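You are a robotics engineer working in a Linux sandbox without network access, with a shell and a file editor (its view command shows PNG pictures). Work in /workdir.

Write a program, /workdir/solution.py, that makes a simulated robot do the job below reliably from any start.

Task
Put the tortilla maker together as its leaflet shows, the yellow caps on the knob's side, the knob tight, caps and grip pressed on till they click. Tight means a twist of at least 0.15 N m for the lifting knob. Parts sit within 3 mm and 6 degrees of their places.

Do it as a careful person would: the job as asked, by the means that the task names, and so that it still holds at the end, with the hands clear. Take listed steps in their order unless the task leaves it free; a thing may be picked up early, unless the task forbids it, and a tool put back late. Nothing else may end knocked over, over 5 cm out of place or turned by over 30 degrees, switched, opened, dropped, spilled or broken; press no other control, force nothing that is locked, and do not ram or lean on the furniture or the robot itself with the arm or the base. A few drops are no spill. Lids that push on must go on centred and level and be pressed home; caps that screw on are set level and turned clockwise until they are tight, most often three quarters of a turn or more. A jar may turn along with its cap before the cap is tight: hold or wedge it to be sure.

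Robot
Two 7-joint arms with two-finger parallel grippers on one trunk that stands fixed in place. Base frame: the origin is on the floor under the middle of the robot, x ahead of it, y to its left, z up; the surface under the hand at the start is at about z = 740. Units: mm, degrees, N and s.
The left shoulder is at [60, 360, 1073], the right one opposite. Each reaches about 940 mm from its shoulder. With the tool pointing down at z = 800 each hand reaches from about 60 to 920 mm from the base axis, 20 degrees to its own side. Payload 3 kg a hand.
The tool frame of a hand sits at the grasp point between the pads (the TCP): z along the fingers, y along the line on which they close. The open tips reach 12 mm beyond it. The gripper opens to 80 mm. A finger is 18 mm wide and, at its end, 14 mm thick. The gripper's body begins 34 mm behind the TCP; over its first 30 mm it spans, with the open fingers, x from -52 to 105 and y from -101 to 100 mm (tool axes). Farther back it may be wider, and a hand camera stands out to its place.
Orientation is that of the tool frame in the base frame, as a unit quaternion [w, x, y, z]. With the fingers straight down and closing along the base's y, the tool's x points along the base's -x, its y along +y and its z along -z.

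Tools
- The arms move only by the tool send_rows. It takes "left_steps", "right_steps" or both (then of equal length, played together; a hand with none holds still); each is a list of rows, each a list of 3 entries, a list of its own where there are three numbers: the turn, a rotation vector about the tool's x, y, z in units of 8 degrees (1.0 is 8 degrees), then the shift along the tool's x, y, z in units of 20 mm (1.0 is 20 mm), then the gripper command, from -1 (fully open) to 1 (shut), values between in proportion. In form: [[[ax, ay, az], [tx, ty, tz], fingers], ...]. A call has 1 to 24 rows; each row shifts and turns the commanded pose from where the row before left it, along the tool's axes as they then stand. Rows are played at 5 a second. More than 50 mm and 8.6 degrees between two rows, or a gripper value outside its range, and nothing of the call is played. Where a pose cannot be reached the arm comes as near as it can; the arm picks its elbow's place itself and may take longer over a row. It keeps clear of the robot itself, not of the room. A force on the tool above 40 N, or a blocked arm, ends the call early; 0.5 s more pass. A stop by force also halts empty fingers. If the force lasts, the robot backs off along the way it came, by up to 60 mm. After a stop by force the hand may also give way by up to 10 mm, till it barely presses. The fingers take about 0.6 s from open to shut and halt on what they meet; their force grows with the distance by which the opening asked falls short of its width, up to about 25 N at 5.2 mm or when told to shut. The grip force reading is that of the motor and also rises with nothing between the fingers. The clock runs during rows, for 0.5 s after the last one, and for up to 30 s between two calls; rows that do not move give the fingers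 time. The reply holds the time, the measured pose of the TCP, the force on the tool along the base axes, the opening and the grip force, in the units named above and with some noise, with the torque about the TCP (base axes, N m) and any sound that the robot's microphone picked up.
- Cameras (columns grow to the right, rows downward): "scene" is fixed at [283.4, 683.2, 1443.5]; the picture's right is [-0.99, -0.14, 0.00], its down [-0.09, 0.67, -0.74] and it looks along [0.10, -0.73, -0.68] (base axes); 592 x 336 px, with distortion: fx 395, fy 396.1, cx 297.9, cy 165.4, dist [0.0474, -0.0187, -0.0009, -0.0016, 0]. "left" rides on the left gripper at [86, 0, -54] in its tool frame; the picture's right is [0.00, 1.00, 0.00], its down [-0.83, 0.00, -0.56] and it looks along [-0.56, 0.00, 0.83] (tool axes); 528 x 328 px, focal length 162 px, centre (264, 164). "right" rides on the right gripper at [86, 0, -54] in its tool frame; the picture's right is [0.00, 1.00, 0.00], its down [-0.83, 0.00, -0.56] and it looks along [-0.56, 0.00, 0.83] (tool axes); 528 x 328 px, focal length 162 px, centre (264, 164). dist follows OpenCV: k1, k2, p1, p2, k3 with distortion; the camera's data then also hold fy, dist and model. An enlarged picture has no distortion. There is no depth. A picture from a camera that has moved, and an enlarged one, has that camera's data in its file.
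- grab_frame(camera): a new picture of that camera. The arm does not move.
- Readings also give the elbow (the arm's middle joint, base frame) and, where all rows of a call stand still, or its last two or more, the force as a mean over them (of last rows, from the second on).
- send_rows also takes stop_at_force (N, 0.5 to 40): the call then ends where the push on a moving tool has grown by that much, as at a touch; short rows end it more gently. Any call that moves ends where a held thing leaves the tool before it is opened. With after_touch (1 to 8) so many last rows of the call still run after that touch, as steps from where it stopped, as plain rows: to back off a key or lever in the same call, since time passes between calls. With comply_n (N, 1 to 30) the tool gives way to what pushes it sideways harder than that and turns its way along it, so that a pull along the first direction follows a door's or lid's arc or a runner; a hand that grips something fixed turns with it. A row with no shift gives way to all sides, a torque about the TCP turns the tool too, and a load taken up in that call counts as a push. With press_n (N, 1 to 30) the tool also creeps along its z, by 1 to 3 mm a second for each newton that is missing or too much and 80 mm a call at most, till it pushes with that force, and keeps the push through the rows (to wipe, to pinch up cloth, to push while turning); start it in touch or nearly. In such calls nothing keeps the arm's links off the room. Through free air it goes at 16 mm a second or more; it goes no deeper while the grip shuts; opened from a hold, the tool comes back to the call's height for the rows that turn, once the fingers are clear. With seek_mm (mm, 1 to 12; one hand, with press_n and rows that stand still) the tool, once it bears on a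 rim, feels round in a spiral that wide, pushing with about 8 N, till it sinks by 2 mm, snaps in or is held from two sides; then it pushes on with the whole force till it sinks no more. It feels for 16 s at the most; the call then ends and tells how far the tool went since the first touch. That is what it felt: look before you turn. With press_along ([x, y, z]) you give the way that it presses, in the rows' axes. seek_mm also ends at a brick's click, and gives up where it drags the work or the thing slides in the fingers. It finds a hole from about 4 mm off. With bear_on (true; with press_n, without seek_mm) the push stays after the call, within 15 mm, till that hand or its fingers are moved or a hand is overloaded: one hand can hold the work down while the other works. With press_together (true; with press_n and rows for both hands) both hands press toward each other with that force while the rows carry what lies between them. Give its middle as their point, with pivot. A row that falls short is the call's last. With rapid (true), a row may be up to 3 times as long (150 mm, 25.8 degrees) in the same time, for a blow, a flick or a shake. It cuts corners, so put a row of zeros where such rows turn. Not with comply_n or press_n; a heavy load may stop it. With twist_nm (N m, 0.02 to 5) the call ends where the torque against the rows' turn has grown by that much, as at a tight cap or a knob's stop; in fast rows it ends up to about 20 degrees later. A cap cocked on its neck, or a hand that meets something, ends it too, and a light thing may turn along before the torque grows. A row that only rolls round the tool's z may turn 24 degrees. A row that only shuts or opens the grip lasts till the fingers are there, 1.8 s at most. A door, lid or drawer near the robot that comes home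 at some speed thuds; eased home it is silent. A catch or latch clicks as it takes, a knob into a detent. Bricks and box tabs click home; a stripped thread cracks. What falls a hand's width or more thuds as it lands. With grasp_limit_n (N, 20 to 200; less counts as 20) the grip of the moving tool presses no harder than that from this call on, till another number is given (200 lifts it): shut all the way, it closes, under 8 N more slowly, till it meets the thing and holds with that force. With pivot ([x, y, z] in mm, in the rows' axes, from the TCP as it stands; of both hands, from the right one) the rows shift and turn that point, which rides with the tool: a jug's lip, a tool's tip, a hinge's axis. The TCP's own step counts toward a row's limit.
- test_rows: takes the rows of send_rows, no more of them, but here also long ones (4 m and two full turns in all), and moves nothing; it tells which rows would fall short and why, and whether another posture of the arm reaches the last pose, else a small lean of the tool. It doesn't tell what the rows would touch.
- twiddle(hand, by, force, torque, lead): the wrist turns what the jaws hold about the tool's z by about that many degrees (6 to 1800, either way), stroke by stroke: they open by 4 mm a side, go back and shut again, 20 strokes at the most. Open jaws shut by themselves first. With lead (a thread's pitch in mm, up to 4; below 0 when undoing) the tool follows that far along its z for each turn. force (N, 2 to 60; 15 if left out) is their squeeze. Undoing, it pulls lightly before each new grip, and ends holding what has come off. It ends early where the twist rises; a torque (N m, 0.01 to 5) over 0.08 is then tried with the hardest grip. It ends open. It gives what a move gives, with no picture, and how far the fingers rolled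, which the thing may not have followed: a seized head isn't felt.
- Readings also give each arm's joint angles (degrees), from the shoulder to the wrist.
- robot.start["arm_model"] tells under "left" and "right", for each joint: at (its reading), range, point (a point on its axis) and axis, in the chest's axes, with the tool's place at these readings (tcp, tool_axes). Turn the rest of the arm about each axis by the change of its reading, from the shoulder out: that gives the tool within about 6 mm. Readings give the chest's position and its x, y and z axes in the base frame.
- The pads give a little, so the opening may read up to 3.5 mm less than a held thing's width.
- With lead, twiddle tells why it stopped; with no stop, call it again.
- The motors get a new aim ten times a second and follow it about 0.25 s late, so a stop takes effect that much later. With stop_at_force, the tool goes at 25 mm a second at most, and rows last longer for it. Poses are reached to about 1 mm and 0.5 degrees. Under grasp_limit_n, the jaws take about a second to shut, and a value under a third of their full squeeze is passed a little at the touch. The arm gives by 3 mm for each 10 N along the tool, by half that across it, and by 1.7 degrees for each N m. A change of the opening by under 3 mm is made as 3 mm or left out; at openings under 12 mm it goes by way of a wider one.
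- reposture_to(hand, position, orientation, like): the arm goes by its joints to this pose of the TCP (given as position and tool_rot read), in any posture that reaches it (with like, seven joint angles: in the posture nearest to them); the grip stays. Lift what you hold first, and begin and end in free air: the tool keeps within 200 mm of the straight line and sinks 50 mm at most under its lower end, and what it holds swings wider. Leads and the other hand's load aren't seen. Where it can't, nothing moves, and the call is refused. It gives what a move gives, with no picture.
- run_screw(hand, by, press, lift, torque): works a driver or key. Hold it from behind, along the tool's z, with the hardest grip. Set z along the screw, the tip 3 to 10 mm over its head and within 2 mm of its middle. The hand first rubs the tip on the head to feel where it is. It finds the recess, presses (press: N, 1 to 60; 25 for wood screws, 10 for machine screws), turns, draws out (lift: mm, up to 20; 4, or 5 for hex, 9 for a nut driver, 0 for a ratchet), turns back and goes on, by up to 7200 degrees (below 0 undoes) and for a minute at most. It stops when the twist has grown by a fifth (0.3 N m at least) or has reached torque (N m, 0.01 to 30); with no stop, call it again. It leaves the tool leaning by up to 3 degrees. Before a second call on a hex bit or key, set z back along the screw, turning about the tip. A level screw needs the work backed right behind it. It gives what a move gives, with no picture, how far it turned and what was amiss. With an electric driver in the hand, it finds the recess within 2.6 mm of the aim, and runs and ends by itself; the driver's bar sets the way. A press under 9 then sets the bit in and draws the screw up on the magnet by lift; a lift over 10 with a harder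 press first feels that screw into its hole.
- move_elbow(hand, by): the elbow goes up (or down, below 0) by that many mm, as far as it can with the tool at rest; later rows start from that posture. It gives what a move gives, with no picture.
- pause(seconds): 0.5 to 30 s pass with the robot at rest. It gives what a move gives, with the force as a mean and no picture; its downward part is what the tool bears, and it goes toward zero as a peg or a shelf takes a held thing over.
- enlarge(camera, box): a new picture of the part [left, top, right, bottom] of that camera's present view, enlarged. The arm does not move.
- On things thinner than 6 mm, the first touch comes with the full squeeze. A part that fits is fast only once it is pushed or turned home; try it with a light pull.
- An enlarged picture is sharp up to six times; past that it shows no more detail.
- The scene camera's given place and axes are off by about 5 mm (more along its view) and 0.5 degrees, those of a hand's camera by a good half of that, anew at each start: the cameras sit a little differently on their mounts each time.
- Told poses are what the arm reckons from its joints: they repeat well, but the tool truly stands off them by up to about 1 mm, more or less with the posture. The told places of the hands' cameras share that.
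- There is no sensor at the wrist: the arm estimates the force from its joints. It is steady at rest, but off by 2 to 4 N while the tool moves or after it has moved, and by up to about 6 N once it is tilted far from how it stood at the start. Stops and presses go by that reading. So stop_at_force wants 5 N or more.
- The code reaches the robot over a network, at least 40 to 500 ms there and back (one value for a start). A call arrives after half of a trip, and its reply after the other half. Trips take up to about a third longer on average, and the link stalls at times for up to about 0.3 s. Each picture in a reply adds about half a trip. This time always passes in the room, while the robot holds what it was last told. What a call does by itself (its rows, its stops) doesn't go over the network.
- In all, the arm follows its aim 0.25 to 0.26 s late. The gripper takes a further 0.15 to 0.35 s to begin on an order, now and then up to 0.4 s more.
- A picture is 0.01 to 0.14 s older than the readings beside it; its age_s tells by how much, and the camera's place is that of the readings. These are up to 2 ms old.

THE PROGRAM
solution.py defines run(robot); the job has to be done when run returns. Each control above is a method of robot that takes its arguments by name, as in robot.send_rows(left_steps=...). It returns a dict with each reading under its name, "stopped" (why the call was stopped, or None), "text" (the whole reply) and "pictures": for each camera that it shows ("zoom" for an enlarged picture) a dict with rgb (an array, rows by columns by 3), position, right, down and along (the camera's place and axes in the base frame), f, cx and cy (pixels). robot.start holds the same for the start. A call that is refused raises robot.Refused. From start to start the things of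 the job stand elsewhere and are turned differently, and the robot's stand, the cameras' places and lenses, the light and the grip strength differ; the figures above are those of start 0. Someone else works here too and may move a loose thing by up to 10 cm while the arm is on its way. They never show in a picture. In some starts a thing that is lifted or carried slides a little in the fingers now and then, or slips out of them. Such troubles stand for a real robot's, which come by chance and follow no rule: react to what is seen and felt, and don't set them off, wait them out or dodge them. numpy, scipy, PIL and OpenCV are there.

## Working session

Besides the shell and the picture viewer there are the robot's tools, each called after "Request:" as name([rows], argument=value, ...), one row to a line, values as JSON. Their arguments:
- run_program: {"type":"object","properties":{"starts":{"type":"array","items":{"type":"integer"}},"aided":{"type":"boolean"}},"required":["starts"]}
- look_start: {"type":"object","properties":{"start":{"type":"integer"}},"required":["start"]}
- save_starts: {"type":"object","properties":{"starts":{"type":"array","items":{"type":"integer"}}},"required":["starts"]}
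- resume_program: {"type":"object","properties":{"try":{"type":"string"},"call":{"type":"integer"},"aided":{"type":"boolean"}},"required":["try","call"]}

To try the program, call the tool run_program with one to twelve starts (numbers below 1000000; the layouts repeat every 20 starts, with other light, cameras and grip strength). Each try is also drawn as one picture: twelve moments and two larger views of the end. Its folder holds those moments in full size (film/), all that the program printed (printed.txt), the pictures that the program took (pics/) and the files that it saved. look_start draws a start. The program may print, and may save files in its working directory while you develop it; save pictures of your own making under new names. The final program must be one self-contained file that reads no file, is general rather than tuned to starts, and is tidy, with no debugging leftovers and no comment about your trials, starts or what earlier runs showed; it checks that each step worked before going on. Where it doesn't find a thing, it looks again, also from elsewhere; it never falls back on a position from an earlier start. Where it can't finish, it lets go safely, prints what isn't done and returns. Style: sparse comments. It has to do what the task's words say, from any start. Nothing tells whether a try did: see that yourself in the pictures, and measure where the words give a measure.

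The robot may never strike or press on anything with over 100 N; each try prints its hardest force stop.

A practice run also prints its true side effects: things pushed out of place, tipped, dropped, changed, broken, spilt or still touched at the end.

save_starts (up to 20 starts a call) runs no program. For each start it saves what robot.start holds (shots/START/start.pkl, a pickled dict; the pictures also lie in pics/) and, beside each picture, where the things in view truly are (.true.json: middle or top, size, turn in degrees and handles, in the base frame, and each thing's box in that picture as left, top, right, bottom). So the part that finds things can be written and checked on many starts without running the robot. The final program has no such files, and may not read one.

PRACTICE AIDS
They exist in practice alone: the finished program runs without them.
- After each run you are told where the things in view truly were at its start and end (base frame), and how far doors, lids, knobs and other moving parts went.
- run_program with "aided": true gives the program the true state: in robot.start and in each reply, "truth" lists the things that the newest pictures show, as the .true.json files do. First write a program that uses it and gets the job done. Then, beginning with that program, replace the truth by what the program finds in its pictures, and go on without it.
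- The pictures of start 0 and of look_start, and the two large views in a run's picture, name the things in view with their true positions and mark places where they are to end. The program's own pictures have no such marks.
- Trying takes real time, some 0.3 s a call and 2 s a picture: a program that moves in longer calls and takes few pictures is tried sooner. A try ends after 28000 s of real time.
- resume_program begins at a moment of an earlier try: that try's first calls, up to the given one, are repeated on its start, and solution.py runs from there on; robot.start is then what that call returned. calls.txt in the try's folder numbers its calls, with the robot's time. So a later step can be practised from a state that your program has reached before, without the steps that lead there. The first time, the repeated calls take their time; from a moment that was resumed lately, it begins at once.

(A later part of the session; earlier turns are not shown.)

```bash
cd /workdir && cat src/j_steps.py
```

```text
# ---------------------------------------------------------------- the leaflet's steps

ROLLS = [turn(X, a) for a in (0, -12, 12, -24, 24)]
HINGES = {"plate": (103, 57), "lever": (-103, 80)}
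LEVELS = {"plate": 24, "lever": 69}
FAR_ENDS = {"plate": (55, -51, 0), "lever": (0, 155, 0)}
PUSH_FITS = {"cap": (18, 11.5), "grip": (60, 24)}  # length, and how far it goes over its mate
STUD = shift(55, -51, 44)


def fit_liner(world):
    grasp, seat = fetch(world, Task("liner", [shift(0, 0, 20)], 25 * Z))
    arm, thing = grasp.arm, grasp.arm.held
    align(arm, seat, 10 * Z)
    lower(arm, 9.5, 6)
    centre, square = arm.aim, 1.4 * np.array([(1, 1, 0), (1, -1, 0), (-1, -1, 0), (-1, 1, 0), (0, 0, 0)])
    for corner in square:  # its far edge may lie on the rim unfelt
        arm.line(shift(world.base.pose[:3, :3] @ corner) @ centre, 5, stop_at_force=10)
    release(arm, grasp.width)
    check_seat(arm, thing, seat, 2, 1.2)


def fit_post(world, kind, y):
    holes = [shift(x, y, 8) for x in (-26, 26)]
    holes = [hole for hole in holes if all(distance(world.base.pose @ hole, t.pose) > 5 for t in world.assembly)]
    for hole in holes:
        if post := started(world, kind, hole, Z, 2):
            post.pose, post.seated = world.base.pose @ hole, True
            return
    grasp, seat = fetch(world, Task(kind, [hole @ twin for hole in holes for twin in twins(kind)], 36 * Z, (0, 0, 18)))
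    arm, thing = grasp.arm, grasp.arm.held
    align(arm, seat, 20 * Z, (0, 0, 0))
    if advance(arm, -23 * Z, 7, 10) > 5:
        press(arm, -Z, 15, seek_mm=2)
    release(arm, grasp.width)
    check_seat(arm, thing, seat, 3.5)
    thing.pose = world.base.pose @ seat


def nudge(arm, goal):
    """A very small level move, repeated till the readings show it."""
    for _ in range(5):
        way, twist = (goal - arm.pose)[:3, 3] * (1, 1, 0), rotvec(goal @ inv(arm.pose))[2]
        way[np.abs(way) < 0.3] = 0
        if not way.any() and abs(twist) < 0.2:
            break
        arm.go(shift(arm.aim[:3, 3] + 0.7 * way) @ turn(Z, 0.8 * twist) @ shift(-arm.aim[:3, 3]) @ arm.aim, 15, stop_at_force=10)


def see_hinge(arm, thing):
    """Measures how the plate or the lever lies between its posts, by its long edges and its end. Returns how well they show."""
    world, (y, z), gauge = arm.world, HINGES[thing.kind], joined([thing])
    edges = gauge.shape.edges
    gauge.shape.edges = edges[(np.abs(edges[:, 4]) > 0.9) | (edges[:, 1] / y > 1.1)]
    end, inward = apply(world.base.pose, [(0, y + way * np.sign(y), z + 15) for way in (15, -18)])
    peer(arm, inward, world.base.middle)  # from here the end shows against the table
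    views = [arm.look(world.base.points), arm.look(near(end, 42))]
    see_base(world, views)
    across = (inv(world.base.pose) @ thing.pose)[0, 3]
    starts = [world.base.pose @ shift(across, along, LEVELS[thing.kind]) for along in (0, -4, 4, -8, 8)]
    fits = [refit(world, views, gauge, FLAT, start=start, known=world.around([thing])) for start in starts]
    thing.pose, score = max(fits, key=lambda r: r[1])
    return score


def see_lie(arm, thing):
    """Measures how the plate or the lever lies on the base itself, whose posts may lean. Returns how well it shows."""
    world = arm.world
    peer(arm, *apply(world.base.pose, [125 * Z, 125 * Y, -125 * Y]))
    views = [arm.look(apply(world.base.pose, [(-90, y, 24), (90, y, 24), (0, y, 98), (0, 0, 24)])) for y in (-130, 130)]
    see_base(world, views, ["base"])
    starts = [world.base.pose @ shift(0, 0, LEVELS[thing.kind]) @ turn(Z, yaw) for yaw in (0, -1, 1)]
    thing.pose, score = max((refit(world, views, thing, FLAT, start=start) for start in starts), key=lambda r: r[1])
    return score


def true_up(world, kind, see=see_lie):
    """Sets the plate or the lever straight, with its hole on the hinge's line."""
    thing, seat = world.all(kind)[0], shift(LEVELS[kind] * Z)
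    grasp = easiest(world, thing)
    arm, marks = grasp.arm, np.array([HINGES[kind][0] * Y, FAR_ENDS[kind]])
    arm.other.park()
    for limit in (1, 1, 1, 1.25, 1.6, np.inf):
        score = see(arm, thing)
        at_hinge, at_end = apply(inv(world.base.pose @ seat) @ thing.pose, marks) - marks
        log("true_up", thing.kind, score, at_hinge, at_end)  # DEV
        if abs(at_hinge[1]) < 0.5 * limit and np.linalg.norm(at_end) < 1.2 * limit:
            break
        close_on(thing, dataclasses.replace(grasp, start=thing.pose), loose=False)
        along = (inv(thing.pose) @ arm.pose - grasp.tool)[1, 3]  # across, the fingers have centred the part
        nudge(arm, world.base.pose @ seat @ shift(along * Y) @ grasp.tool)
        release(arm, grasp.width)
        thing.pose = world.base.pose @ seat
    if score < 0.4 or np.linalg.norm([at_hinge, at_end], axis=1).max() > 2.8:
        raise Failed(f"the {kind} does not lie straight")


def fit_plate(world):
    """The plate only just fits between the posts, so it passes the tall ones at a distance and the short ones leaning on the tall."""
    grasp, seat = fetch(world, Task("plate", [shift(LEVELS["plate"] * Z)], 90 * Z))
    arm, thing = grasp.arm, grasp.arm.held
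    hover = lambda *offset: arm.go(world.base.pose @ shift(offset) @ seat @ inv(arm.hold), 12)
    align(arm, seat, 84 * Z, (0, 100, 30))
    for y, height in ((4.5, 84), (-2, 62)):
        hover(0, y, height)
        lower(arm, 22, 8)
    for x in (0, 1.8, -1.8, 3.4, -3.4):  # a bar that lands on a post tips the plate in the fingers, unfelt
        hover(x, -0.4, 37)
        advance(arm, -15 * Z, 8)
        arm.rest()
        see_held(arm)
        log("bar", x, apply(inv(world.base.pose @ seat) @ thing.pose, 100 * Y))  # DEV
        if apply(inv(world.base.pose @ seat) @ thing.pose, 100 * Y)[2] < 26:
            break
    else:
        raise Failed("the plate does not go between the posts")
    lower(arm, 16, 12)
    advance(arm, -9 * Z, 9, 10)
    release(arm, grasp.width)
    check_seat(arm, thing, seat, 6, 2)


def fit_lever(world):
    grasp, seat = fetch(world, Task("lever", [shift(LEVELS["lever"] * Z)], 43 * Z))
    arm, thing = grasp.arm, grasp.arm.held
    align(arm, seat, 35 * Z, (0, -103, 5))
    lower(arm, 29, 8)
    advance(arm, -9 * Z, 8, 10)
    release(arm, grasp.width)
    check_seat(arm, thing, seat, 6, 2)


def thread_pin(arm, pin, seat):
    """Feeds the pin in short steps, following the base, and tries a little aside where it catches on a rim."""
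    world = arm.world
    offset = (inv(world.base.pose) @ arm.aim @ arm.hold)[:3, 3] - seat[:3, 3]
    out, centre, catches = offset[0], offset * (0, 1, 1), 0

    def feed(out):
        arm.line(world.base.pose @ shift(out * X + centre + SPIRAL[catches]) @ seat @ inv(arm.hold), 10, stop_at_force=6)
        f, st, b = arm.read("force"), bool(world.state["stopped"]), world.base.pose  # DEV
        pin.pose = arm.pose @ arm.hold
        see_base(world, [arm.look(world.base.points)])
        rel = inv(world.base.pose @ shift(seat[:3, 3])) @ pin.pose  # DEV
        log("feed", out, catches, "head", rel[:3, 3], "F", f @ b[:3, :3], st, "base", apply(inv(b) @ world.base.pose, seat[:3, 3]) - seat[:3, 3], angle(b, world.base.pose))  # DEV
        return (inv(world.base.pose) @ pin.pose)[0, 3] - seat[0, 3]

    while catches < (len(SPIRAL) if out < -14 else 5):
        if catches:
            feed(out - 2.5)
        aim, hold = min(out + 6, 0.7), arm.hold
        out = max(out, feed(aim))
        if -64 < out < -58 and not catches:
            see_held(arm)
            log("midway", angle(arm.hold, hold), (arm.hold - hold)[:3, 3])  # DEV
            if angle(arm.hold, hold) > 15:
                raise Failed("the pin has missed the hole")
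            arm.hold = hold
        if out < aim - 3:
            catches += 1
        elif aim > 0:
            return
        else:
            centre, catches = np.clip(0.9 * (centre + SPIRAL[catches]), -1.5, 1.5), 0
    if out < -45:  # farther in, it is let go to find its own line
        raise Failed("the pin does not go through")


def nearest(world, point):
    """The fitted part that is closest to a point of the base."""
    return min((t for t in world.assembly if t.seated), key=lambda t: np.linalg.norm(t.middle - apply(world.base.pose, point)))


def post_anchor(world, side, y, z):
    post, hole = nearest(world, (26 * side, y, 45)), np.array([36 * side, y, z])
    return post, apply(inv(post.pose) @ world.base.pose, hole), hole


def fit_pin(world, hinge):
    y, z = HINGES[hinge]
    seat = shift(-54, y, z)
    true_up(world, hinge, see_hinge)
    if pin := started(world, "pin", seat, -X, 72):
        grasp = easiest(world, pin)
        close_on(pin, grasp, loose=False)
        seat[:3, :3] = (inv(world.base.pose) @ pin.pose)[:3, :3]
        grasp.arm.bear(pin, world.base.pose @ shift(-100 * X) @ seat @ grasp.tool)
    else:
        unseen = lambda grasp, goal: 5 * hides_tip(grasp.arm, inv(grasp.tool))
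        grasp, seat = fetch(world, Task("pin", [seat @ roll for roll in ROLLS], -100 * X, extra=unseen))
        pin = grasp.arm.held
        align(grasp.arm, seat, -93 * X, (103, 0, 0), post_anchor(world, -1, y, z))
    thread_pin(grasp.arm, pin, seat)
    release(grasp.arm, grasp.width)
    check_seat(grasp.arm, pin, seat)


def best_stroke(arm, goal):
    """The yaw at which the hand best begins its clockwise strokes on the knob, and how long they can be."""
    knobs, yaws = arm.world.all("knob"), range(360, 0, -10)
    poses = [goal @ backed(pinch(GRASPS["knob"][0][0], yaw), 4) for yaw in yaws]
    rolls = [arm.chain.solve(T, passes=1)[0][6] if arm.effort(T, 28 + SLACK, knobs) < 12 else np.nan for T in poses]
    unbroken = np.abs(np.diff(rolls * 2)) < 25
    ways = [10 * int(np.cumprod(unbroken[k:k + 13]).sum()) - 20 for k in range(len(yaws))]
    way, _, yaw = max((way, -abs(np.nan_to_num(roll) + 55), yaw - 10) for way, roll, yaw in zip(ways, rolls, yaws))
    return yaw, way


def tighten(arm, turns):
    """Screws the knob down in strokes till the fingers feel a lasting twist against them."""
    world, top = arm.world, arm.aim
    way = best_stroke(arm, world.base.pose @ STUD)[1]
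    idle, felt = [arm.read("wrist_torque")[2]], [0.0]

    def roll(degrees, step, **options):
        path = between(arm.aim, backed(arm.aim, -degrees / 200) @ turn(Z, degrees), int(np.ceil(abs(degrees) / step)))
        world.play({arm: path}, **options)
        return arm.read("wrist_torque")[2] - np.mean(idle)

    for turned in np.arange(0, turns + 3, way / 360):
        if turned < turns - 1.5:
            roll(way, 22 if turned else 8, twist_nm=0.35)
        while turned >= turns - 1.5 and angle(arm.aim, top) < way - 20:
            felt.append(roll(15, 8))
            if felt[-1] > 0.2 or np.mean(felt[-2:]) > 0.13:
                twist = np.mean([roll(1.5, 1) for _ in range(8)])
                log("twist", turned, turns, np.array(felt[-3:]), twist, np.mean(idle))  # DEV
                if twist > 0.18:
                    return
        arm.fingers(28 + SLACK)
        roll(-angle(arm.aim, top), 22)
        top = backed(top, -way / 360 * (turned < turns))
        arm.go(top)
        idle.append(arm.read("wrist_torque")[2])
        arm.fingers(0)
        if not 24 < arm.gap < 30:
            break
    raise Failed("the knob does not get tight")


def started(world, kind, seat, direction, reach):
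    """The loose part, if any, that is on its way into the seat already. It is taken to be in line with that seat."""
    for thing in world.loose(kind):
        out = (inv(world.base.pose) @ thing.pose - seat)[:3, 3] @ direction
        in_line = world.base.pose @ shift(max(out, 0) * direction) @ seat
        if out < reach and alike(kind, thing.pose, in_line, 9, 15):
            thing.pose = in_line
            return thing
    return None


def fit_knob(world):
    goal, plate = world.base.pose @ STUD, world.all("plate")[0]
    strokes = {arm: best_stroke(arm, goal) for arm in world.arms.values()}
    log("strokes", list(strokes.values()))  # DEV

    def begins_stroke(grasp, pose):
        yaw, way = strokes[grasp.arm]
        return way > 40 and angle(pose @ grasp.tool, goal @ pinch((0, 0, 0), yaw)) < 5

    if knob := started(world, "knob", STUD, Z, 9):
        arm = max(strokes, key=lambda a: strokes[a][1])
        close_on(knob, Grasp(arm, pinch((0, 0, 24), strokes[arm][0]), 28, 0, start=shift(knob.pose[:3, 3] - goal[:3, 3]) @ goal))
    else:
        grasp, seat = fetch(world, Task("knob", [STUD @ turn(Z, a) for a in range(0, 360, 10)], 30 * Z, filter=begins_stroke))
        arm, knob = grasp.arm, grasp.arm.held
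        align(arm, seat, 16 * Z, (0, 0, -5), (plate, (55, -51, 31), (55, -51, 55)))
        lower(arm, 13, 6, 5.5)
        knob.pose, arm.held = arm.pose @ arm.hold, None
    tighten(arm, knob.pose[2, 3] - (world.base.pose @ STUD)[2, 3])
    knob.pose = goal
    release(arm, 28)
    arm.rest()
    plate.pose = refit(world, [arm.look(plate.points)], plate, FLAT)[0]
    knob.pose = plate.pose @ raised(STUD, -LEVELS["plate"])
    check_seat(arm, knob, inv(world.base.pose) @ knob.pose, 3.5, 6)
    knob.pose = world.base.pose @ STUD


def best_prop(arm, point, direction, beside, tilts=(0, 15, 30, 42)):
    """The cost of pushing on a point with the side of the shut fingers, and the pose for it."""
    options = []
    for sense, tilt, roll in itertools.product((1, -1), tilts, span(30, 15)):
        T = shift(point) @ turn(direction, roll) @ pinch((0, 0, 0), heading(sense * direction), -sense * tilt)
        T = T @ shift(9 * sense, 0, -10 if tilt else -4)
        cost = arm.effort(shift(-5 * direction) @ T, 0, beside=beside) + ((tilt - 15) / 15) ** 2 + (roll / 20) ** 2
        if np.isfinite(cost):
            cost += arm.effort(raised(shift(-12 * direction) @ T, 40), 0, beside=beside)
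        options.append((cost, T))
    return min(options, key=lambda o: o[0])


def prop(arm, point, direction, **options):
    """Sets the shut fingers against a point."""
    cost, T = best_prop(arm, point, direction, arm.other.read("joint angles"), **options)
    if np.isinf(cost):
        raise Failed(f"no way for the {arm.side} hand to push")
    arm.fingers(0)
    arm.travel(shift(-12 * direction) @ T)
    advance(arm, 13 * direction, 6, 10)


def squeeze(arm, direction):
    """Presses both hands toward each other, harder and harder, till what lies between them snaps."""
    world, helper = arm.world, arm.other
    apart = distance(arm.pose, helper.pose)
    for _ in range(16):
        pushes = np.array([-arm.read("force"), helper.read("force")]) @ direction
        log("squeeze", pushes, apart - distance(arm.pose, helper.pose), arm.read("force"))  # DEV
        if "snap" in world.heard or pushes.min() > 29 or pushes.max() > 34 or distance(arm.pose, helper.pose) < apart - 12:
            break
        if SKIP and arm.gap > 5 and pushes.min() > 6: break  # DEV
        uneven = np.clip(0.15 * (pushes[1] - pushes[0]), -1.5, 1.5)
        steps = {arm: uneven + 1.8, helper: uneven - 1.8}
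        world.play({hand: between(hand.aim, shift(step * direction) @ hand.aim, 2) for hand, step in steps.items()})
    world.play({hand: between(hand.aim, hand.pose, 5) for hand in (arm, helper)})


def withdraw(arm, direction):
    arm.go(shift(-8 * direction) @ arm.aim, 30)
    arm.go(raised(shift(-12 * direction) @ arm.aim, 45), 80)


def push_fit(world, kind, seat, anchor, mate, back):
    """Slides a cap or the grip onto its mate and presses it home, while the other hand backs the mate."""
    length, depth = PUSH_FITS[kind]
    out, costs = seat[:3, 0], {}
    inward = -world.base.pose[:3, :3] @ out
    if any(t.seated and distance(t.pose, world.base.pose @ seat) < 8 for t in world.all(kind)):
        return

    def backing(grasp, goal):
        q = grasp.arm.chain.solve(goal @ grasp.tool)[0]
        key = (grasp.arm, *np.round(q / 10))
        if key not in costs:
            costs[key] = best_prop(grasp.arm.other, apply(mate.pose, back), -inward, q)[0]
        return costs[key]

    world.heard = ""
    if thing := started(world, kind, seat, out, depth - 3):
        grasp = easiest(world, thing, backing)
        arm = grasp.arm
        close_on(thing, grasp, loose=False)
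        arm.hold = inv(arm.aim) @ thing.pose
        prop(arm.other, apply(mate.pose, back), -inward)
    else:
        grasp, seat = fetch(world, Task(kind, [seat @ roll for roll in ROLLS], (depth + 20) * out, extra=backing))
        arm, thing = grasp.arm, grasp.arm.held
        prop(arm.other, apply(mate.pose, back), -inward)
        align(arm, seat, (depth + 12) * out, (-8, 0, 0), anchor)
        slide_on(arm, inward, depth)
    thing.pose, arm.held = arm.pose @ arm.hold, None
    squeeze(arm, inward)
    thing.pose, thing.seated = world.base.pose @ seat, "snap" in world.heard
    release(arm, grasp.width)
    if not thing.seated:
        prop(arm, apply(thing.pose, (length + 2) * X), inward, tilts=[0])
        squeeze(arm, inward)
        thing.seated = "snap" in world.heard
        withdraw(arm, inward)
    withdraw(arm.other, -inward)
    arm.other.park()
    if not thing.seated:
        raise Failed(f"the {kind} did not click")
    arm.rest()
    see_base(world, [arm.look(world.base.points)])


def slide_on(arm, inward, depth):
    """From 12 mm before the mate's end, slides the held part over it, trying a little aside where it catches."""
    start, axes, backed_at = shift(9 * inward) @ arm.aim, (arm.aim @ arm.hold)[:3, :3], arm.other.pose
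    for aside in 1.8 * SPIRAL:
        arm.go(shift(axes @ aside) @ start, 15)
        left = advance(arm, (depth + 0.5) * inward, 7, 8) + (arm.other.pose - backed_at)[:3, 3] @ inward
        if left < depth / 2 - 2:
            return
    raise Failed(f"the {arm.held.kind} does not go on")


def fit_cap(world, hinge):
    y, z = HINGES[hinge]
    push_fit(world, "cap", shift(37.5, y, z), post_anchor(world, 1, y, z), nearest(world, (-3, y, z)), (0, 0, 0))


def fit_grip(world):
    lever = world.all("lever")[0]
    push_fit(world, "grip", shift(0, 125, 80) @ turn(Z, 90), (lever, (0, 149, 11), (0, 149, 80)), lever, (0, -118, 11))


def get_ready(world):
    for arm in world.arms.values():
        arm.park()
        arm.calibrate()
    survey(world, afresh=True)


TRIES = 12
STEPS = [
    ("finding the parts", get_ready),
    ("the liner", fit_liner),
    ("the first short post", fit_post, "short post", 103),
    ("drawing the base into reach", draw_base_near),
    ("the second short post", fit_post, "short post", 103),
    ("the first tall post", fit_post, "tall post", -103), ("the second tall post", fit_post, "tall post", -103),
    ("drawing the base into reach", draw_base_near),
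    ("the plate", fit_plate), ("the plate's pin", fit_pin, "plate"),
    ("the knob", fit_knob), ("straightening the plate", true_up, "plate"),
    ("the lever", fit_lever), ("the lever's pin", fit_pin, "lever"),
    ("the first cap", fit_cap, "plate"), ("the second cap", fit_cap, "lever"),
    ("the grip", fit_grip), ("straightening the lever", true_up, "lever"),
]


def put_away(arm):
    """Draws a held part back from the work and lays it on the table."""
    world, thing = arm.world, arm.held
    if arm.entry is not None and arm.line(arm.entry, 15, stop_at_force=7):
        return release(arm, arm.gap)
    grasp = Grasp(arm, inv(arm.hold), arm.gap, 0, goal=arm.origin)
    try:
        return set_down(arm, plan_stopover(world, None, thing, [grasp]) or grasp)
    except Failed:
        log("put_away", traceback.format_exc())  # DEV
        if not arm.held:
            raise
    spot = (free_spots(world, thing) + [apply(arm.origin, thing.shape.middle)])[0]
    arm.travel(shift(*(spot - arm.aim[:3, 3])[:2], TABLE + min(thing.shape.size + 20, 150) - arm.aim[2, 3]) @ arm.aim)
    advance(arm, (TABLE + 14 - arm.aim[2, 3]) * Z, 6, 15)
    return release(arm, arm.gap)


def retire(arm):
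    if arm.held:
        put_away(arm)
    arm.park()


def clear_hands(world):
    """Frees both hands and takes them away from the work."""
    first, second = sorted(world.arms.values(), key=lambda a: a.held is not None)
    for arm in (first, second):
        arm.line(arm.pose, 30)
        if not arm.held and arm.room(arm.pose) < 14:
            release(arm, arm.gap if arm.opening == 0 and arm.gap > 3 else arm.opening - SLACK)
    try:
        retire(first)
    finally:
        retire(second)


def persist(world, name, step, *arguments):
    """Tries a step several times, clearing the hands and looking over the table anew in between. Returns whether it worked."""
    for attempt in range(TRIES):
        try:
            if attempt:
                clear_hands(world)
            if attempt and step is not get_ready:
                survey(world)
            step(world, *arguments)
            return True
        except (Failed, world.robot.Refused) as error:
            print(f"Setback with {name}: {error}.")
            failed(world, error, attempt)  # DEV
    return False


def run(robot):
    robot = dev_robot(robot)  # DEV
    world, todo = World(robot), list(STEPS)
    todo = dev_restore(world)  # DEV
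    checkpoint(world, len(STEPS) - len(todo))  # DEV
    while todo and persist(world, *todo[0]):
        todo.pop(0)
        checkpoint(world, len(STEPS) - len(todo))  # DEV
    if todo:
        print(f"Not done: {', '.join(step[0] for step in todo)}.")
    for _ in range(3):
        try:
            return clear_hands(world)
        except (Failed, robot.Refused) as error:
            print(f"The hands are not clear yet: {error}.")
```

```bash
cd /workdir && cat src/g_look.py src/h_plan.py
```

```text
# ---------------------------------------------------------------- looking

TILES = [(x, y, x + 0.5, y + 0.5) for x in (0, 0.5) for y in (0, 0.4)]
FLAT = (3, 3, 0, 0, 0, 3)  # the freedom of a thing that slides on a level surface
STUBBY = ("short post", "tall post", "cap", "knob")
WANTED = [["leaflet"], ["base"], ["liner"], ["plate"], ["lever"], ["holder"], ["rest"],
          ["tall post", "short post"] * 2, ["grip"], ["knob"], ["cap"] * 2, ["pin"] * 2]


def scan(arm, sway):
    """Pictures of this arm's half of the table."""
    views = []
    for far, y in ((False, 370), (False, 110), (True, 110), (True, 370)):
        x = np.clip(table_area(views)[0, 0] + 330, 540, 700) if far else 400
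        arm.travel(pinch((x - sway, (y - sway) * SIDE[arm.side], TABLE + 320), 0, 12))
        arm.rest()
        views += [arm.look(box=box) for box in TILES]
        if arm.tint is None and len(views) > len(TILES):
            arm.tint = table_tint(views)
            for view in views:
                view.tint = arm.tint
    arm.park()
    return views


def identify(world, views, groups, levels=(0,)):
    """Adds the things that are missing from the world, where the views show them."""
    for group in groups:
        while missing := [k for k in dict.fromkeys(group) if len(world.all(k)) < group.count(k)]:
            thing, score = max((search(views, k, world.around(), world.area, levels) for k in missing), key=lambda r: r[1])
            kind = missing[0]
            for stance in STANCES.get(kind, [UPRIGHT]):
                if score < 0.75 and kind in world.last_held and SHAPES[kind].is_large:
                    thing, score = max((thing, score), search_below(views, kind, world.around(), world.last_held[kind] @ stance),
                                       key=lambda r: r[1])
            log("found", missing, thing and thing.kind, thing and thing.middle, score)  # DEV
            if score < 0.42:
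                break
            world.things.append(thing)
            if (level := grounded(thing)) is not None:
                thing.pose = level
            if thing.kind == "leaflet":
                world.area[1, 0] = min(1020, thing.pose[0, 3] + 90)
            if thing.kind == "rest":
                world.things += [Thing(kind, thing.pose @ T) for kind, T in ON_REST if not world.all(kind)]


def above(arm, point, height):
    """Poses that put the camera straight above a point."""
    return [pinch(point + height * Z, yaw, 20) @ shift(-arm.mount[:3, 3]) for yaw in range(0, 360, 30)]


def sight_in(arm, views):
    """Corrects the camera's aim, and these views of it, by looking at the base from all round."""
    base, around = arm.world.base, []
    poses = [T for T in above(arm, base.middle - 40 * X, 290)[::2] if arm.effort(T, arm.opening) < 9]
    for T in sorted(poses, key=lambda T: arm.chain.solve(T)[0][6]):
        arm.travel(T)
        arm.rest()
        around.append(arm.look(base.points))
    arm.park()
    arm.fit_mount(around + sharpest(views, base, 4), base)
    for view in views + around:
        view.pose = view.hand.pose @ arm.mount
    return around


def find_base(world, scans):
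    views = sum(scans.values(), [])
    world.area = table_area(views) + [(8, 8), (0, 0)]
    world.things = [Thing("wall", shift(0, world.area[0, 1], 0), Shape().block((-400, -300, 0), (1500, -33, 2000), 2000))]
    identify(world, views, WANTED[:2])
    if not world.all("base"):
        raise Failed("the base is nowhere to be seen")
    views = [view for arm, own_views in scans.items() for view in sight_in(arm, own_views)]
    follow_base(world, views)
    sides = [support(views, notch_shape(), world.base.pose @ turn(Z, a), tolerance=1.5) for a in (0, 180)]
    log("notch", sides)  # DEV
    if abs(sides[0] - sides[1]) < 0.2:
        raise Failed("the base's notch is nowhere to be seen")
    world.base.pose = world.base.pose @ turn(Z, 180 * np.argmax(sides))


def survey(world, afresh=False):
    """Looks over the whole table and brings what is known of it up to date."""
    for arm in world.arms.values():
        arm.park()
    sway = next(world.sways)
    scans = {arm: scan(arm, sway) for arm in world.arms.values()}
    views = sum(scans.values(), [])
    world.things = [t for t in world.things if t.kind != "clutter"]
    if afresh:
        find_base(world, scans)
    dump_views(world, views)  # DEV
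    forget_moved(world, views)
    follow_base(world, views)
    identify(world, views, WANTED)
    identify(world, views, WANTED, (6, 22, 44, 64))
    world.things += clutter(views, world.around(), world.area)


def is_there(views, thing, known):
    """False where the views show other colours in the thing's place."""
    points = thing.points[::3]
    points = points + 0.3 * (points.mean(0) - points) if thing.kind != "pin" else apply(thing.pose, np.outer(span(5, 1) + 9, X))
    screens, seen = screens_for(thing, known), []
    for view in views:
        uv = view.project(points)
        shown = view.inside(uv) & ~hidden(points, view.pose[:3, 3], view.screens, 4) & ~hidden(points, view.pose[:3, 3], screens)
        if shown.any():
            seen += view.mask(COLOUR[thing.kind])[tuple(uv[shown].round().astype(int).T[::-1])].tolist()
    return len(seen) < len(points) / 2 or np.mean(seen) > 0.6


def forget_moved(world, views, centre=None):
    parts = [t for t in world.around() if t.kind in GRASPS and not t.seated]
    gone = [t for t in parts if (centre is None or np.linalg.norm(t.middle - centre) < 260) and not is_there(views, t, world.around())]
    world.things = [t for t in world.things if t not in gone]
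    log("gone", [t.kind for t in gone]) if gone else None  # DEV
    return gone


def joined(things):
    """One shape for things that move together, in the frame of the first."""
    whole = Shape()
    for thing in things:
        whole.join(thing.shape, inv(things[0].pose) @ thing.pose)
    return Thing(things[0].kind, things[0].pose, whole)


def follow_base(world, views):
    """Finds the base again, with all that is fitted to it, wherever it has been shifted."""
    whole = joined(world.assembly)
    views, sigma = sharpest(views, whole, 8), (8, 8, 0, 0, 0, 8)
    T, score = fit(views, whole.shape, whole.pose, sigma, (6, 3, 1.5))
    if score < 0.6:
        moves = moves_about(shift(whole.middle), span(112, 8), span(112, 8), 0, 0, 0, span(44, 4))
        for move in moves[np.argsort(-sweep(views, whole.shape, whole.pose, moves, 4))[:8]]:
            T, score = max((T, score), fit(views, whole.shape, move @ whole.pose, sigma, (8, 5, 3, 1.5)), key=lambda r: r[1])
    log("follow_base", score, distance(T, whole.pose), angle(T, whole.pose))  # DEV
    if score < 0.35:
        raise Failed("the base is nowhere to be seen")
    world.carry(T @ inv(whole.pose))


def peer(arm, point, *others):
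    """Brings the camera straight above a point, if it can without the fingers hiding the others."""
    hiding = lambda T: sum(max(0, -T[:2, 0] @ unit((other - point)[:2]) - 0.5) for other in others)
    arm.travel(min(above(arm, point, 130), key=lambda T: arm.effort(T, arm.opening) + angle(T, arm.aim) / 90 + 6 * hiding(T)))
    arm.rest()


def near(point, reach):
    return point + reach * np.vstack([np.eye(3), -np.eye(3)])


def refit(world, views, thing, sigma, axes=None, start=None, known=None):
    """The thing's pose in close views, and how well they bear it out."""
    screens, reaches = screens_for(thing, known or world.things), (3, 1.5, 0.8, 0.5)
    start = thing.pose if start is None else start
    T, score = fit(views, thing.shape, start, sigma, reaches, screens, axes)
    if score < 0.7:
        wider = fit(views, thing.shape, start, 2 * np.array(sigma), (9, 6, 4) + reaches, screens, axes)
        T, score = max((T, score), wider, key=lambda r: r[1])
    show(world, views, thing, T, score, screens)  # DEV
    return T, score


def hides_tip(arm, hold):
    """Whether the hand hides the tip of a pin from its own camera."""
    return hidden(apply(hold, [(101, 0, 0)]), arm.mount[:3, 3], hand_shape(18).solids[:7])[0]


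def see_held(arm, views=None):
    """Measures how the part sits in the fingers. Its tilt is only taken up where it has clearly changed."""
    world, thing, freedom = arm.world, arm.held, (3, 1, 3, 1, 5, 1)
    views = views or [arm.look(apply(arm.pose @ arm.hold, thing.shape.skin))]
    tool = views[-1].hand.pose
    thing.pose = tool @ arm.hold
    T, score = refit(world, views, thing, freedom, tool)
    if score < 0.7:
        wide = views + [arm.look(np.vstack([near(point, 25) for point in thing.points[::9]]))]
        moves = moves_about(tool, span(14, 2), 0, span(14, 2), 0, span(60, 3), 0)
        best = moves[np.argsort(-sweep(wide, thing.shape, thing.pose, moves, 1))[:3]]
        others = [refit(world, wide, thing, freedom, tool, move @ thing.pose) for move in best]
        T, score = max([(T, score)] + others, key=lambda r: r[1])
    if score < 0.45:
        raise Failed(f"the {thing.kind} does not sit in the fingers as it should")
    if thing.kind in STUBBY and angle(T, thing.pose) < 3:
        T = refit(world, views, thing, (3, 1, 3, 0, 0, 0), tool, shift(T[:3, 3] - thing.pose[:3, 3]) @ thing.pose)[0]
    if thing.kind == "pin" and hides_tip(arm, arm.hold):
        log("blind", score, refit(world, views, thing, (1, 1, 3, 0, 0, 1), tool)[1], angle(T, thing.pose))  # DEV
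        T = max((T, score - 0.08), refit(world, views, thing, (1, 1, 3, 0, 0, 1), tool), key=lambda r: r[1])[0]
    thing.pose, arm.hold = T, inv(tool) @ T


# ---------------------------------------------------------------- choosing grasps

# Where each part is pinched: the points, best first, the yaws of the hand with the part's width there, and the pitches.
POST_SIDES = {0: 30, 90: 20, 180: 30, 270: 20}
GRASPS = {
    "liner": ([(94.5, 0, 14)], {90: 7, 270: 7}, span(45, 15)),
    "short post": ([(0, 0, 54), (0, 0, 40), (0, 0, 27)], POST_SIDES, span(90, 15)),
    "tall post": ([(0, 0, 78), (0, 0, 56), (0, 0, 34)], POST_SIDES, span(90, 15)),
    "plate": ([(0, 3, 33), (0, -12, 33)], {90: 29.6, 270: 29.6}, span(30, 10)),
    "lever": ([(0, 5, 12), (0, -30, 12), (0, 40, 12)], {90: 30, 270: 30}, span(40, 10)),
    "pin": ([(7, 0, 0), (5, 0, 0)], {0: 18}, span(20, 10)),
    "cap": ([(12.5, 0, 0.6), (14, 0, 0.6), (5, 0, 0)], {180: 16.5}, span(60, 10)),
    "grip": ([(32, 0, 0), (44, 0, 0), (14, 0, 0)], {0: 26, 180: 26}, span(60, 15)),
    "knob": ([(0, 0, 20), (0, 0, 16)], {0: 28}, span(150, 15)),
}
# Further yaws, which only do for moving a part to a better place.
MAKESHIFTS = {"liner": {0: 29.4, 180: 29.4}, "pin": {180: 18}, "cap": {0: 16.5, 90: 17, 270: 17}, "knob": {180: 28}}
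SLACK = 8  # how much wider than a part the fingers open around it


@dataclasses.dataclass
class Grasp:
    arm: Arm
    tool: np.ndarray  # in the part's frame
    width: float
    cost: float
    makeshift: bool = False
    start: np.ndarray = None  # the part's pose when it is taken
    goal: np.ndarray = None


@dataclasses.dataclass
class Task:
    """Where a part is to go, in the frame of the base."""
    kind: str
    seats: list
    entry: np.ndarray  # from the seat to where the part is clear of it
    joint: tuple = None  # the point of the part that the camera should see
    extra: object = None  # a further cost of a grasp at its goal
    filter: object = None  # whether a grasp will do at its goal


def same_poses(thing):
    """The poses that the part can equally be said to have."""
    if thing.kind not in ROUND:
        return [max((thing.pose @ twin for twin in twins(thing.kind)), key=lambda T: round(T[2, 2], 1))]
    axis = ROUND[thing.kind]
    level = min((thing.pose @ turn(axis, a) for a in span(90, 0.5)), key=lambda T: abs(T[2, 1]))
    return [level @ turn(axis, a) for a in range(0, 360, 30)]


def all_grasps(world, kind):
    points, widths, pitches = GRASPS[kind]
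    sides = {**widths, **MAKESHIFTS.get(kind, {})}
    for arm, (k, point), yaw, pitch, way in itertools.product(world.arms.values(), enumerate(points), sides, pitches, (3, 5.5, 8)):
        endwise = kind == "cap" and yaw % 180
        if not endwise or k == pitch == 0:
            tool = backed(pinch(SHAPES[kind].middle if endwise else point, yaw, pitch), way)
            yield Grasp(arm, tool, sides[yaw], min((pitch / 30) ** 2, 5) + (way - 3) / 2.5 + 1.5 * k, yaw not in widths)


def strain(grasp, pose, ignore=()):
    """The effort of holding a part that is at this pose, and of getting to and from it."""
    T = pose @ grasp.tool
    if T[2, 2] > -0.45 or abs(T[2, 1]) > 0.55:
        return np.inf
    cost = grasp.arm.effort(T, grasp.width + SLACK, ignore)
    if np.isfinite(cost):
        cost += 0.3 * grasp.arm.effort(raised(backed(T, 25), 25), grasp.width + SLACK, ignore)
        cost += min(grasp.arm.chain.solve(grasp.arm.lifted(raised(T, 50), 60), passes=1)[1], 10)
    return cost + (lean(T[:3, 2], -Z) / 40) ** 2


def picks(world, thing, ignore=()):
    """The ways to take a part where it lies, the easiest first. Those like one that has failed count as harder."""
    options = []
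    for grasp, start in itertools.product(all_grasps(world, thing.kind), same_poses(thing)):
        cost = grasp.cost + strain(grasp, start, ignore)
        if np.isfinite(cost):
            cost += 3 * world.repeats(grasp.arm, start @ grasp.tool)
            options.append(dataclasses.replace(grasp, cost=cost, start=start))
    return sorted(options, key=lambda g: g.cost)


def easiest(world, thing, extra=lambda grasp, pose: 0):
    """The best grasp on a part that is not lifted; a hand that is near it is preferred."""
    grasps = [g for g in picks(world, thing) if not g.makeshift]
    if grasp := cheapest(grasps, [thing.pose], lambda g, pose: distance(g.arm.aim, pose) / 100 + extra(g, g.start)):
        return grasp
    raise Failed(f"no way to take hold of the {thing.kind}")


def placing_cost(world, task, thing, grasp, goal):
    T, entry = goal @ grasp.tool, shift(world.base.pose[:3, :3] @ task.entry)
    if grasp.makeshift or lean(T[:3, 2], -Z) > 47 or task.filter and not task.filter(grasp, goal):
        return np.inf
    cost = strain(grasp, goal, [thing])
    if np.isinf(cost) or np.isinf(strain(grasp, entry @ goal, [thing])):
        return np.inf
    if task.joint is not None:
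        screens = [s for t in world.assembly for s in t.solids]
        cost += 4 * hidden(apply(goal, [task.joint]), (T @ grasp.arm.mount)[:3, 3], screens)[0]
    return cost + 8 * (lean(T[:3, 2], -Z) > 33) + (task.extra(grasp, goal) if task.extra else 0)


def cheapest(grasps, goals, price, limit=np.inf):
    best = None
    for grasp, goal in itertools.product(grasps, goals):
        if grasp.cost >= limit:
            break
        cost = grasp.cost + price(grasp, goal)
        if cost < limit:
            best, limit = dataclasses.replace(grasp, cost=cost, goal=goal), cost
    return best


def plan_placing(world, task, thing, grasps):
    return cheapest(grasps, [world.base.pose @ seat for seat in task.seats], functools.partial(placing_cost, world, task, thing))


def free_spots(world, thing):
    """Places on the bare table, the roomiest and most central first."""
    (x0, y0), (x1, _) = world.area
    spots = np.array([(x, y, TABLE + 2) for x in np.arange(x0 + 50, x1 - 150, 25) for y in np.arange(y0 + 100, 350, 25)])
    room = np.minimum(clearances(spots, [s for t in world.around([thing]) for s in t.solids]), spots[:, 0] - x0)
    radius = thing.shape.size / 2
    worth = np.minimum(room - radius, 60) - 0.15 * np.linalg.norm(spots[:, :2] - (480, 0), axis=1)
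    chosen = []
    for k in np.argsort(-worth):
        if room[k] > 12 + min(radius, 60) and all(np.linalg.norm(spots[k] - spot) > 90 for spot in chosen):
            chosen.append(spots[k])
    return [spot - 2 * Z for spot in chosen[:10]]


def leeway(world, thing, pose):
    """How far the part at this pose would be from the other things and from the table's edges."""
    points = apply(raised(pose, 3), thing.shape.skin)
    return min([t.clearance(points) for t in world.around([thing])] + [(points[:, :2] - world.area[0]).min()])


def landings(thing):
    """The stances in which a part can be set down, each with the tilt from which it then has to settle."""
    stances = range(3 if "post" in thing.kind else 1)
    if thing.kind not in ROUND or max(T[2, 2] for T in same_poses(thing)) > 0.95:
        return [(probes(thing.kind, stance)[0], 0) for stance in stances]
    tilts = [(0, 0), (15, 15), (-15, 15)] + ([(105, 40), (-105, 40)] if thing.kind == "knob" else [(30, 30), (-30, 30)])
    return [(on_floor(thing.shape, turn(Y, pitch)), tilt) for pitch, tilt in tilts]


def plan_stopover(world, task, thing, grasps, limit=np.inf):
    """A way to set the part down so that it can then be taken to its seat, or at least be stood up."""
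    every, stances = list(all_grasps(world, thing.kind)), landings(thing)
    onward = sorted((p for g in every if task and g.cost < 3 and (p := plan_placing(world, task, thing, [g]))), key=lambda g: g.cost)
    righting = [dataclasses.replace(g, cost=40) for g in every[2::3] if lean(g.tool[:3, 2], -Z) > 38
                and lean(g.tool[:3, 2], -Z) < 63 and apply(stances[0][0] @ g.tool, hand_shape(30).skin)[:, 2].min() > 0]
    best, price = None, lambda g, pose: strain(g, pose, [thing])
    for spot in free_spots(world, thing) if onward or not task else ():
        for (stance, tilt), yaw in itertools.product(stances, range(0, 360, 30)):
            pose = shift(spot) @ turn(Z, yaw) @ stance
            if thing.shape.is_large and leeway(world, thing, pose) < 25:
                continue
            second = cheapest(onward + righting, [pose], price, limit) if task else None
            later = tilt / 4 + (second.cost if second else 80 * bool(task))
            if first := cheapest(grasps, [pose], price, limit - later):
                limit = first.cost + later
                best = dataclasses.replace(first, cost=limit)
        if best and limit < 25:
            break
    return best
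```

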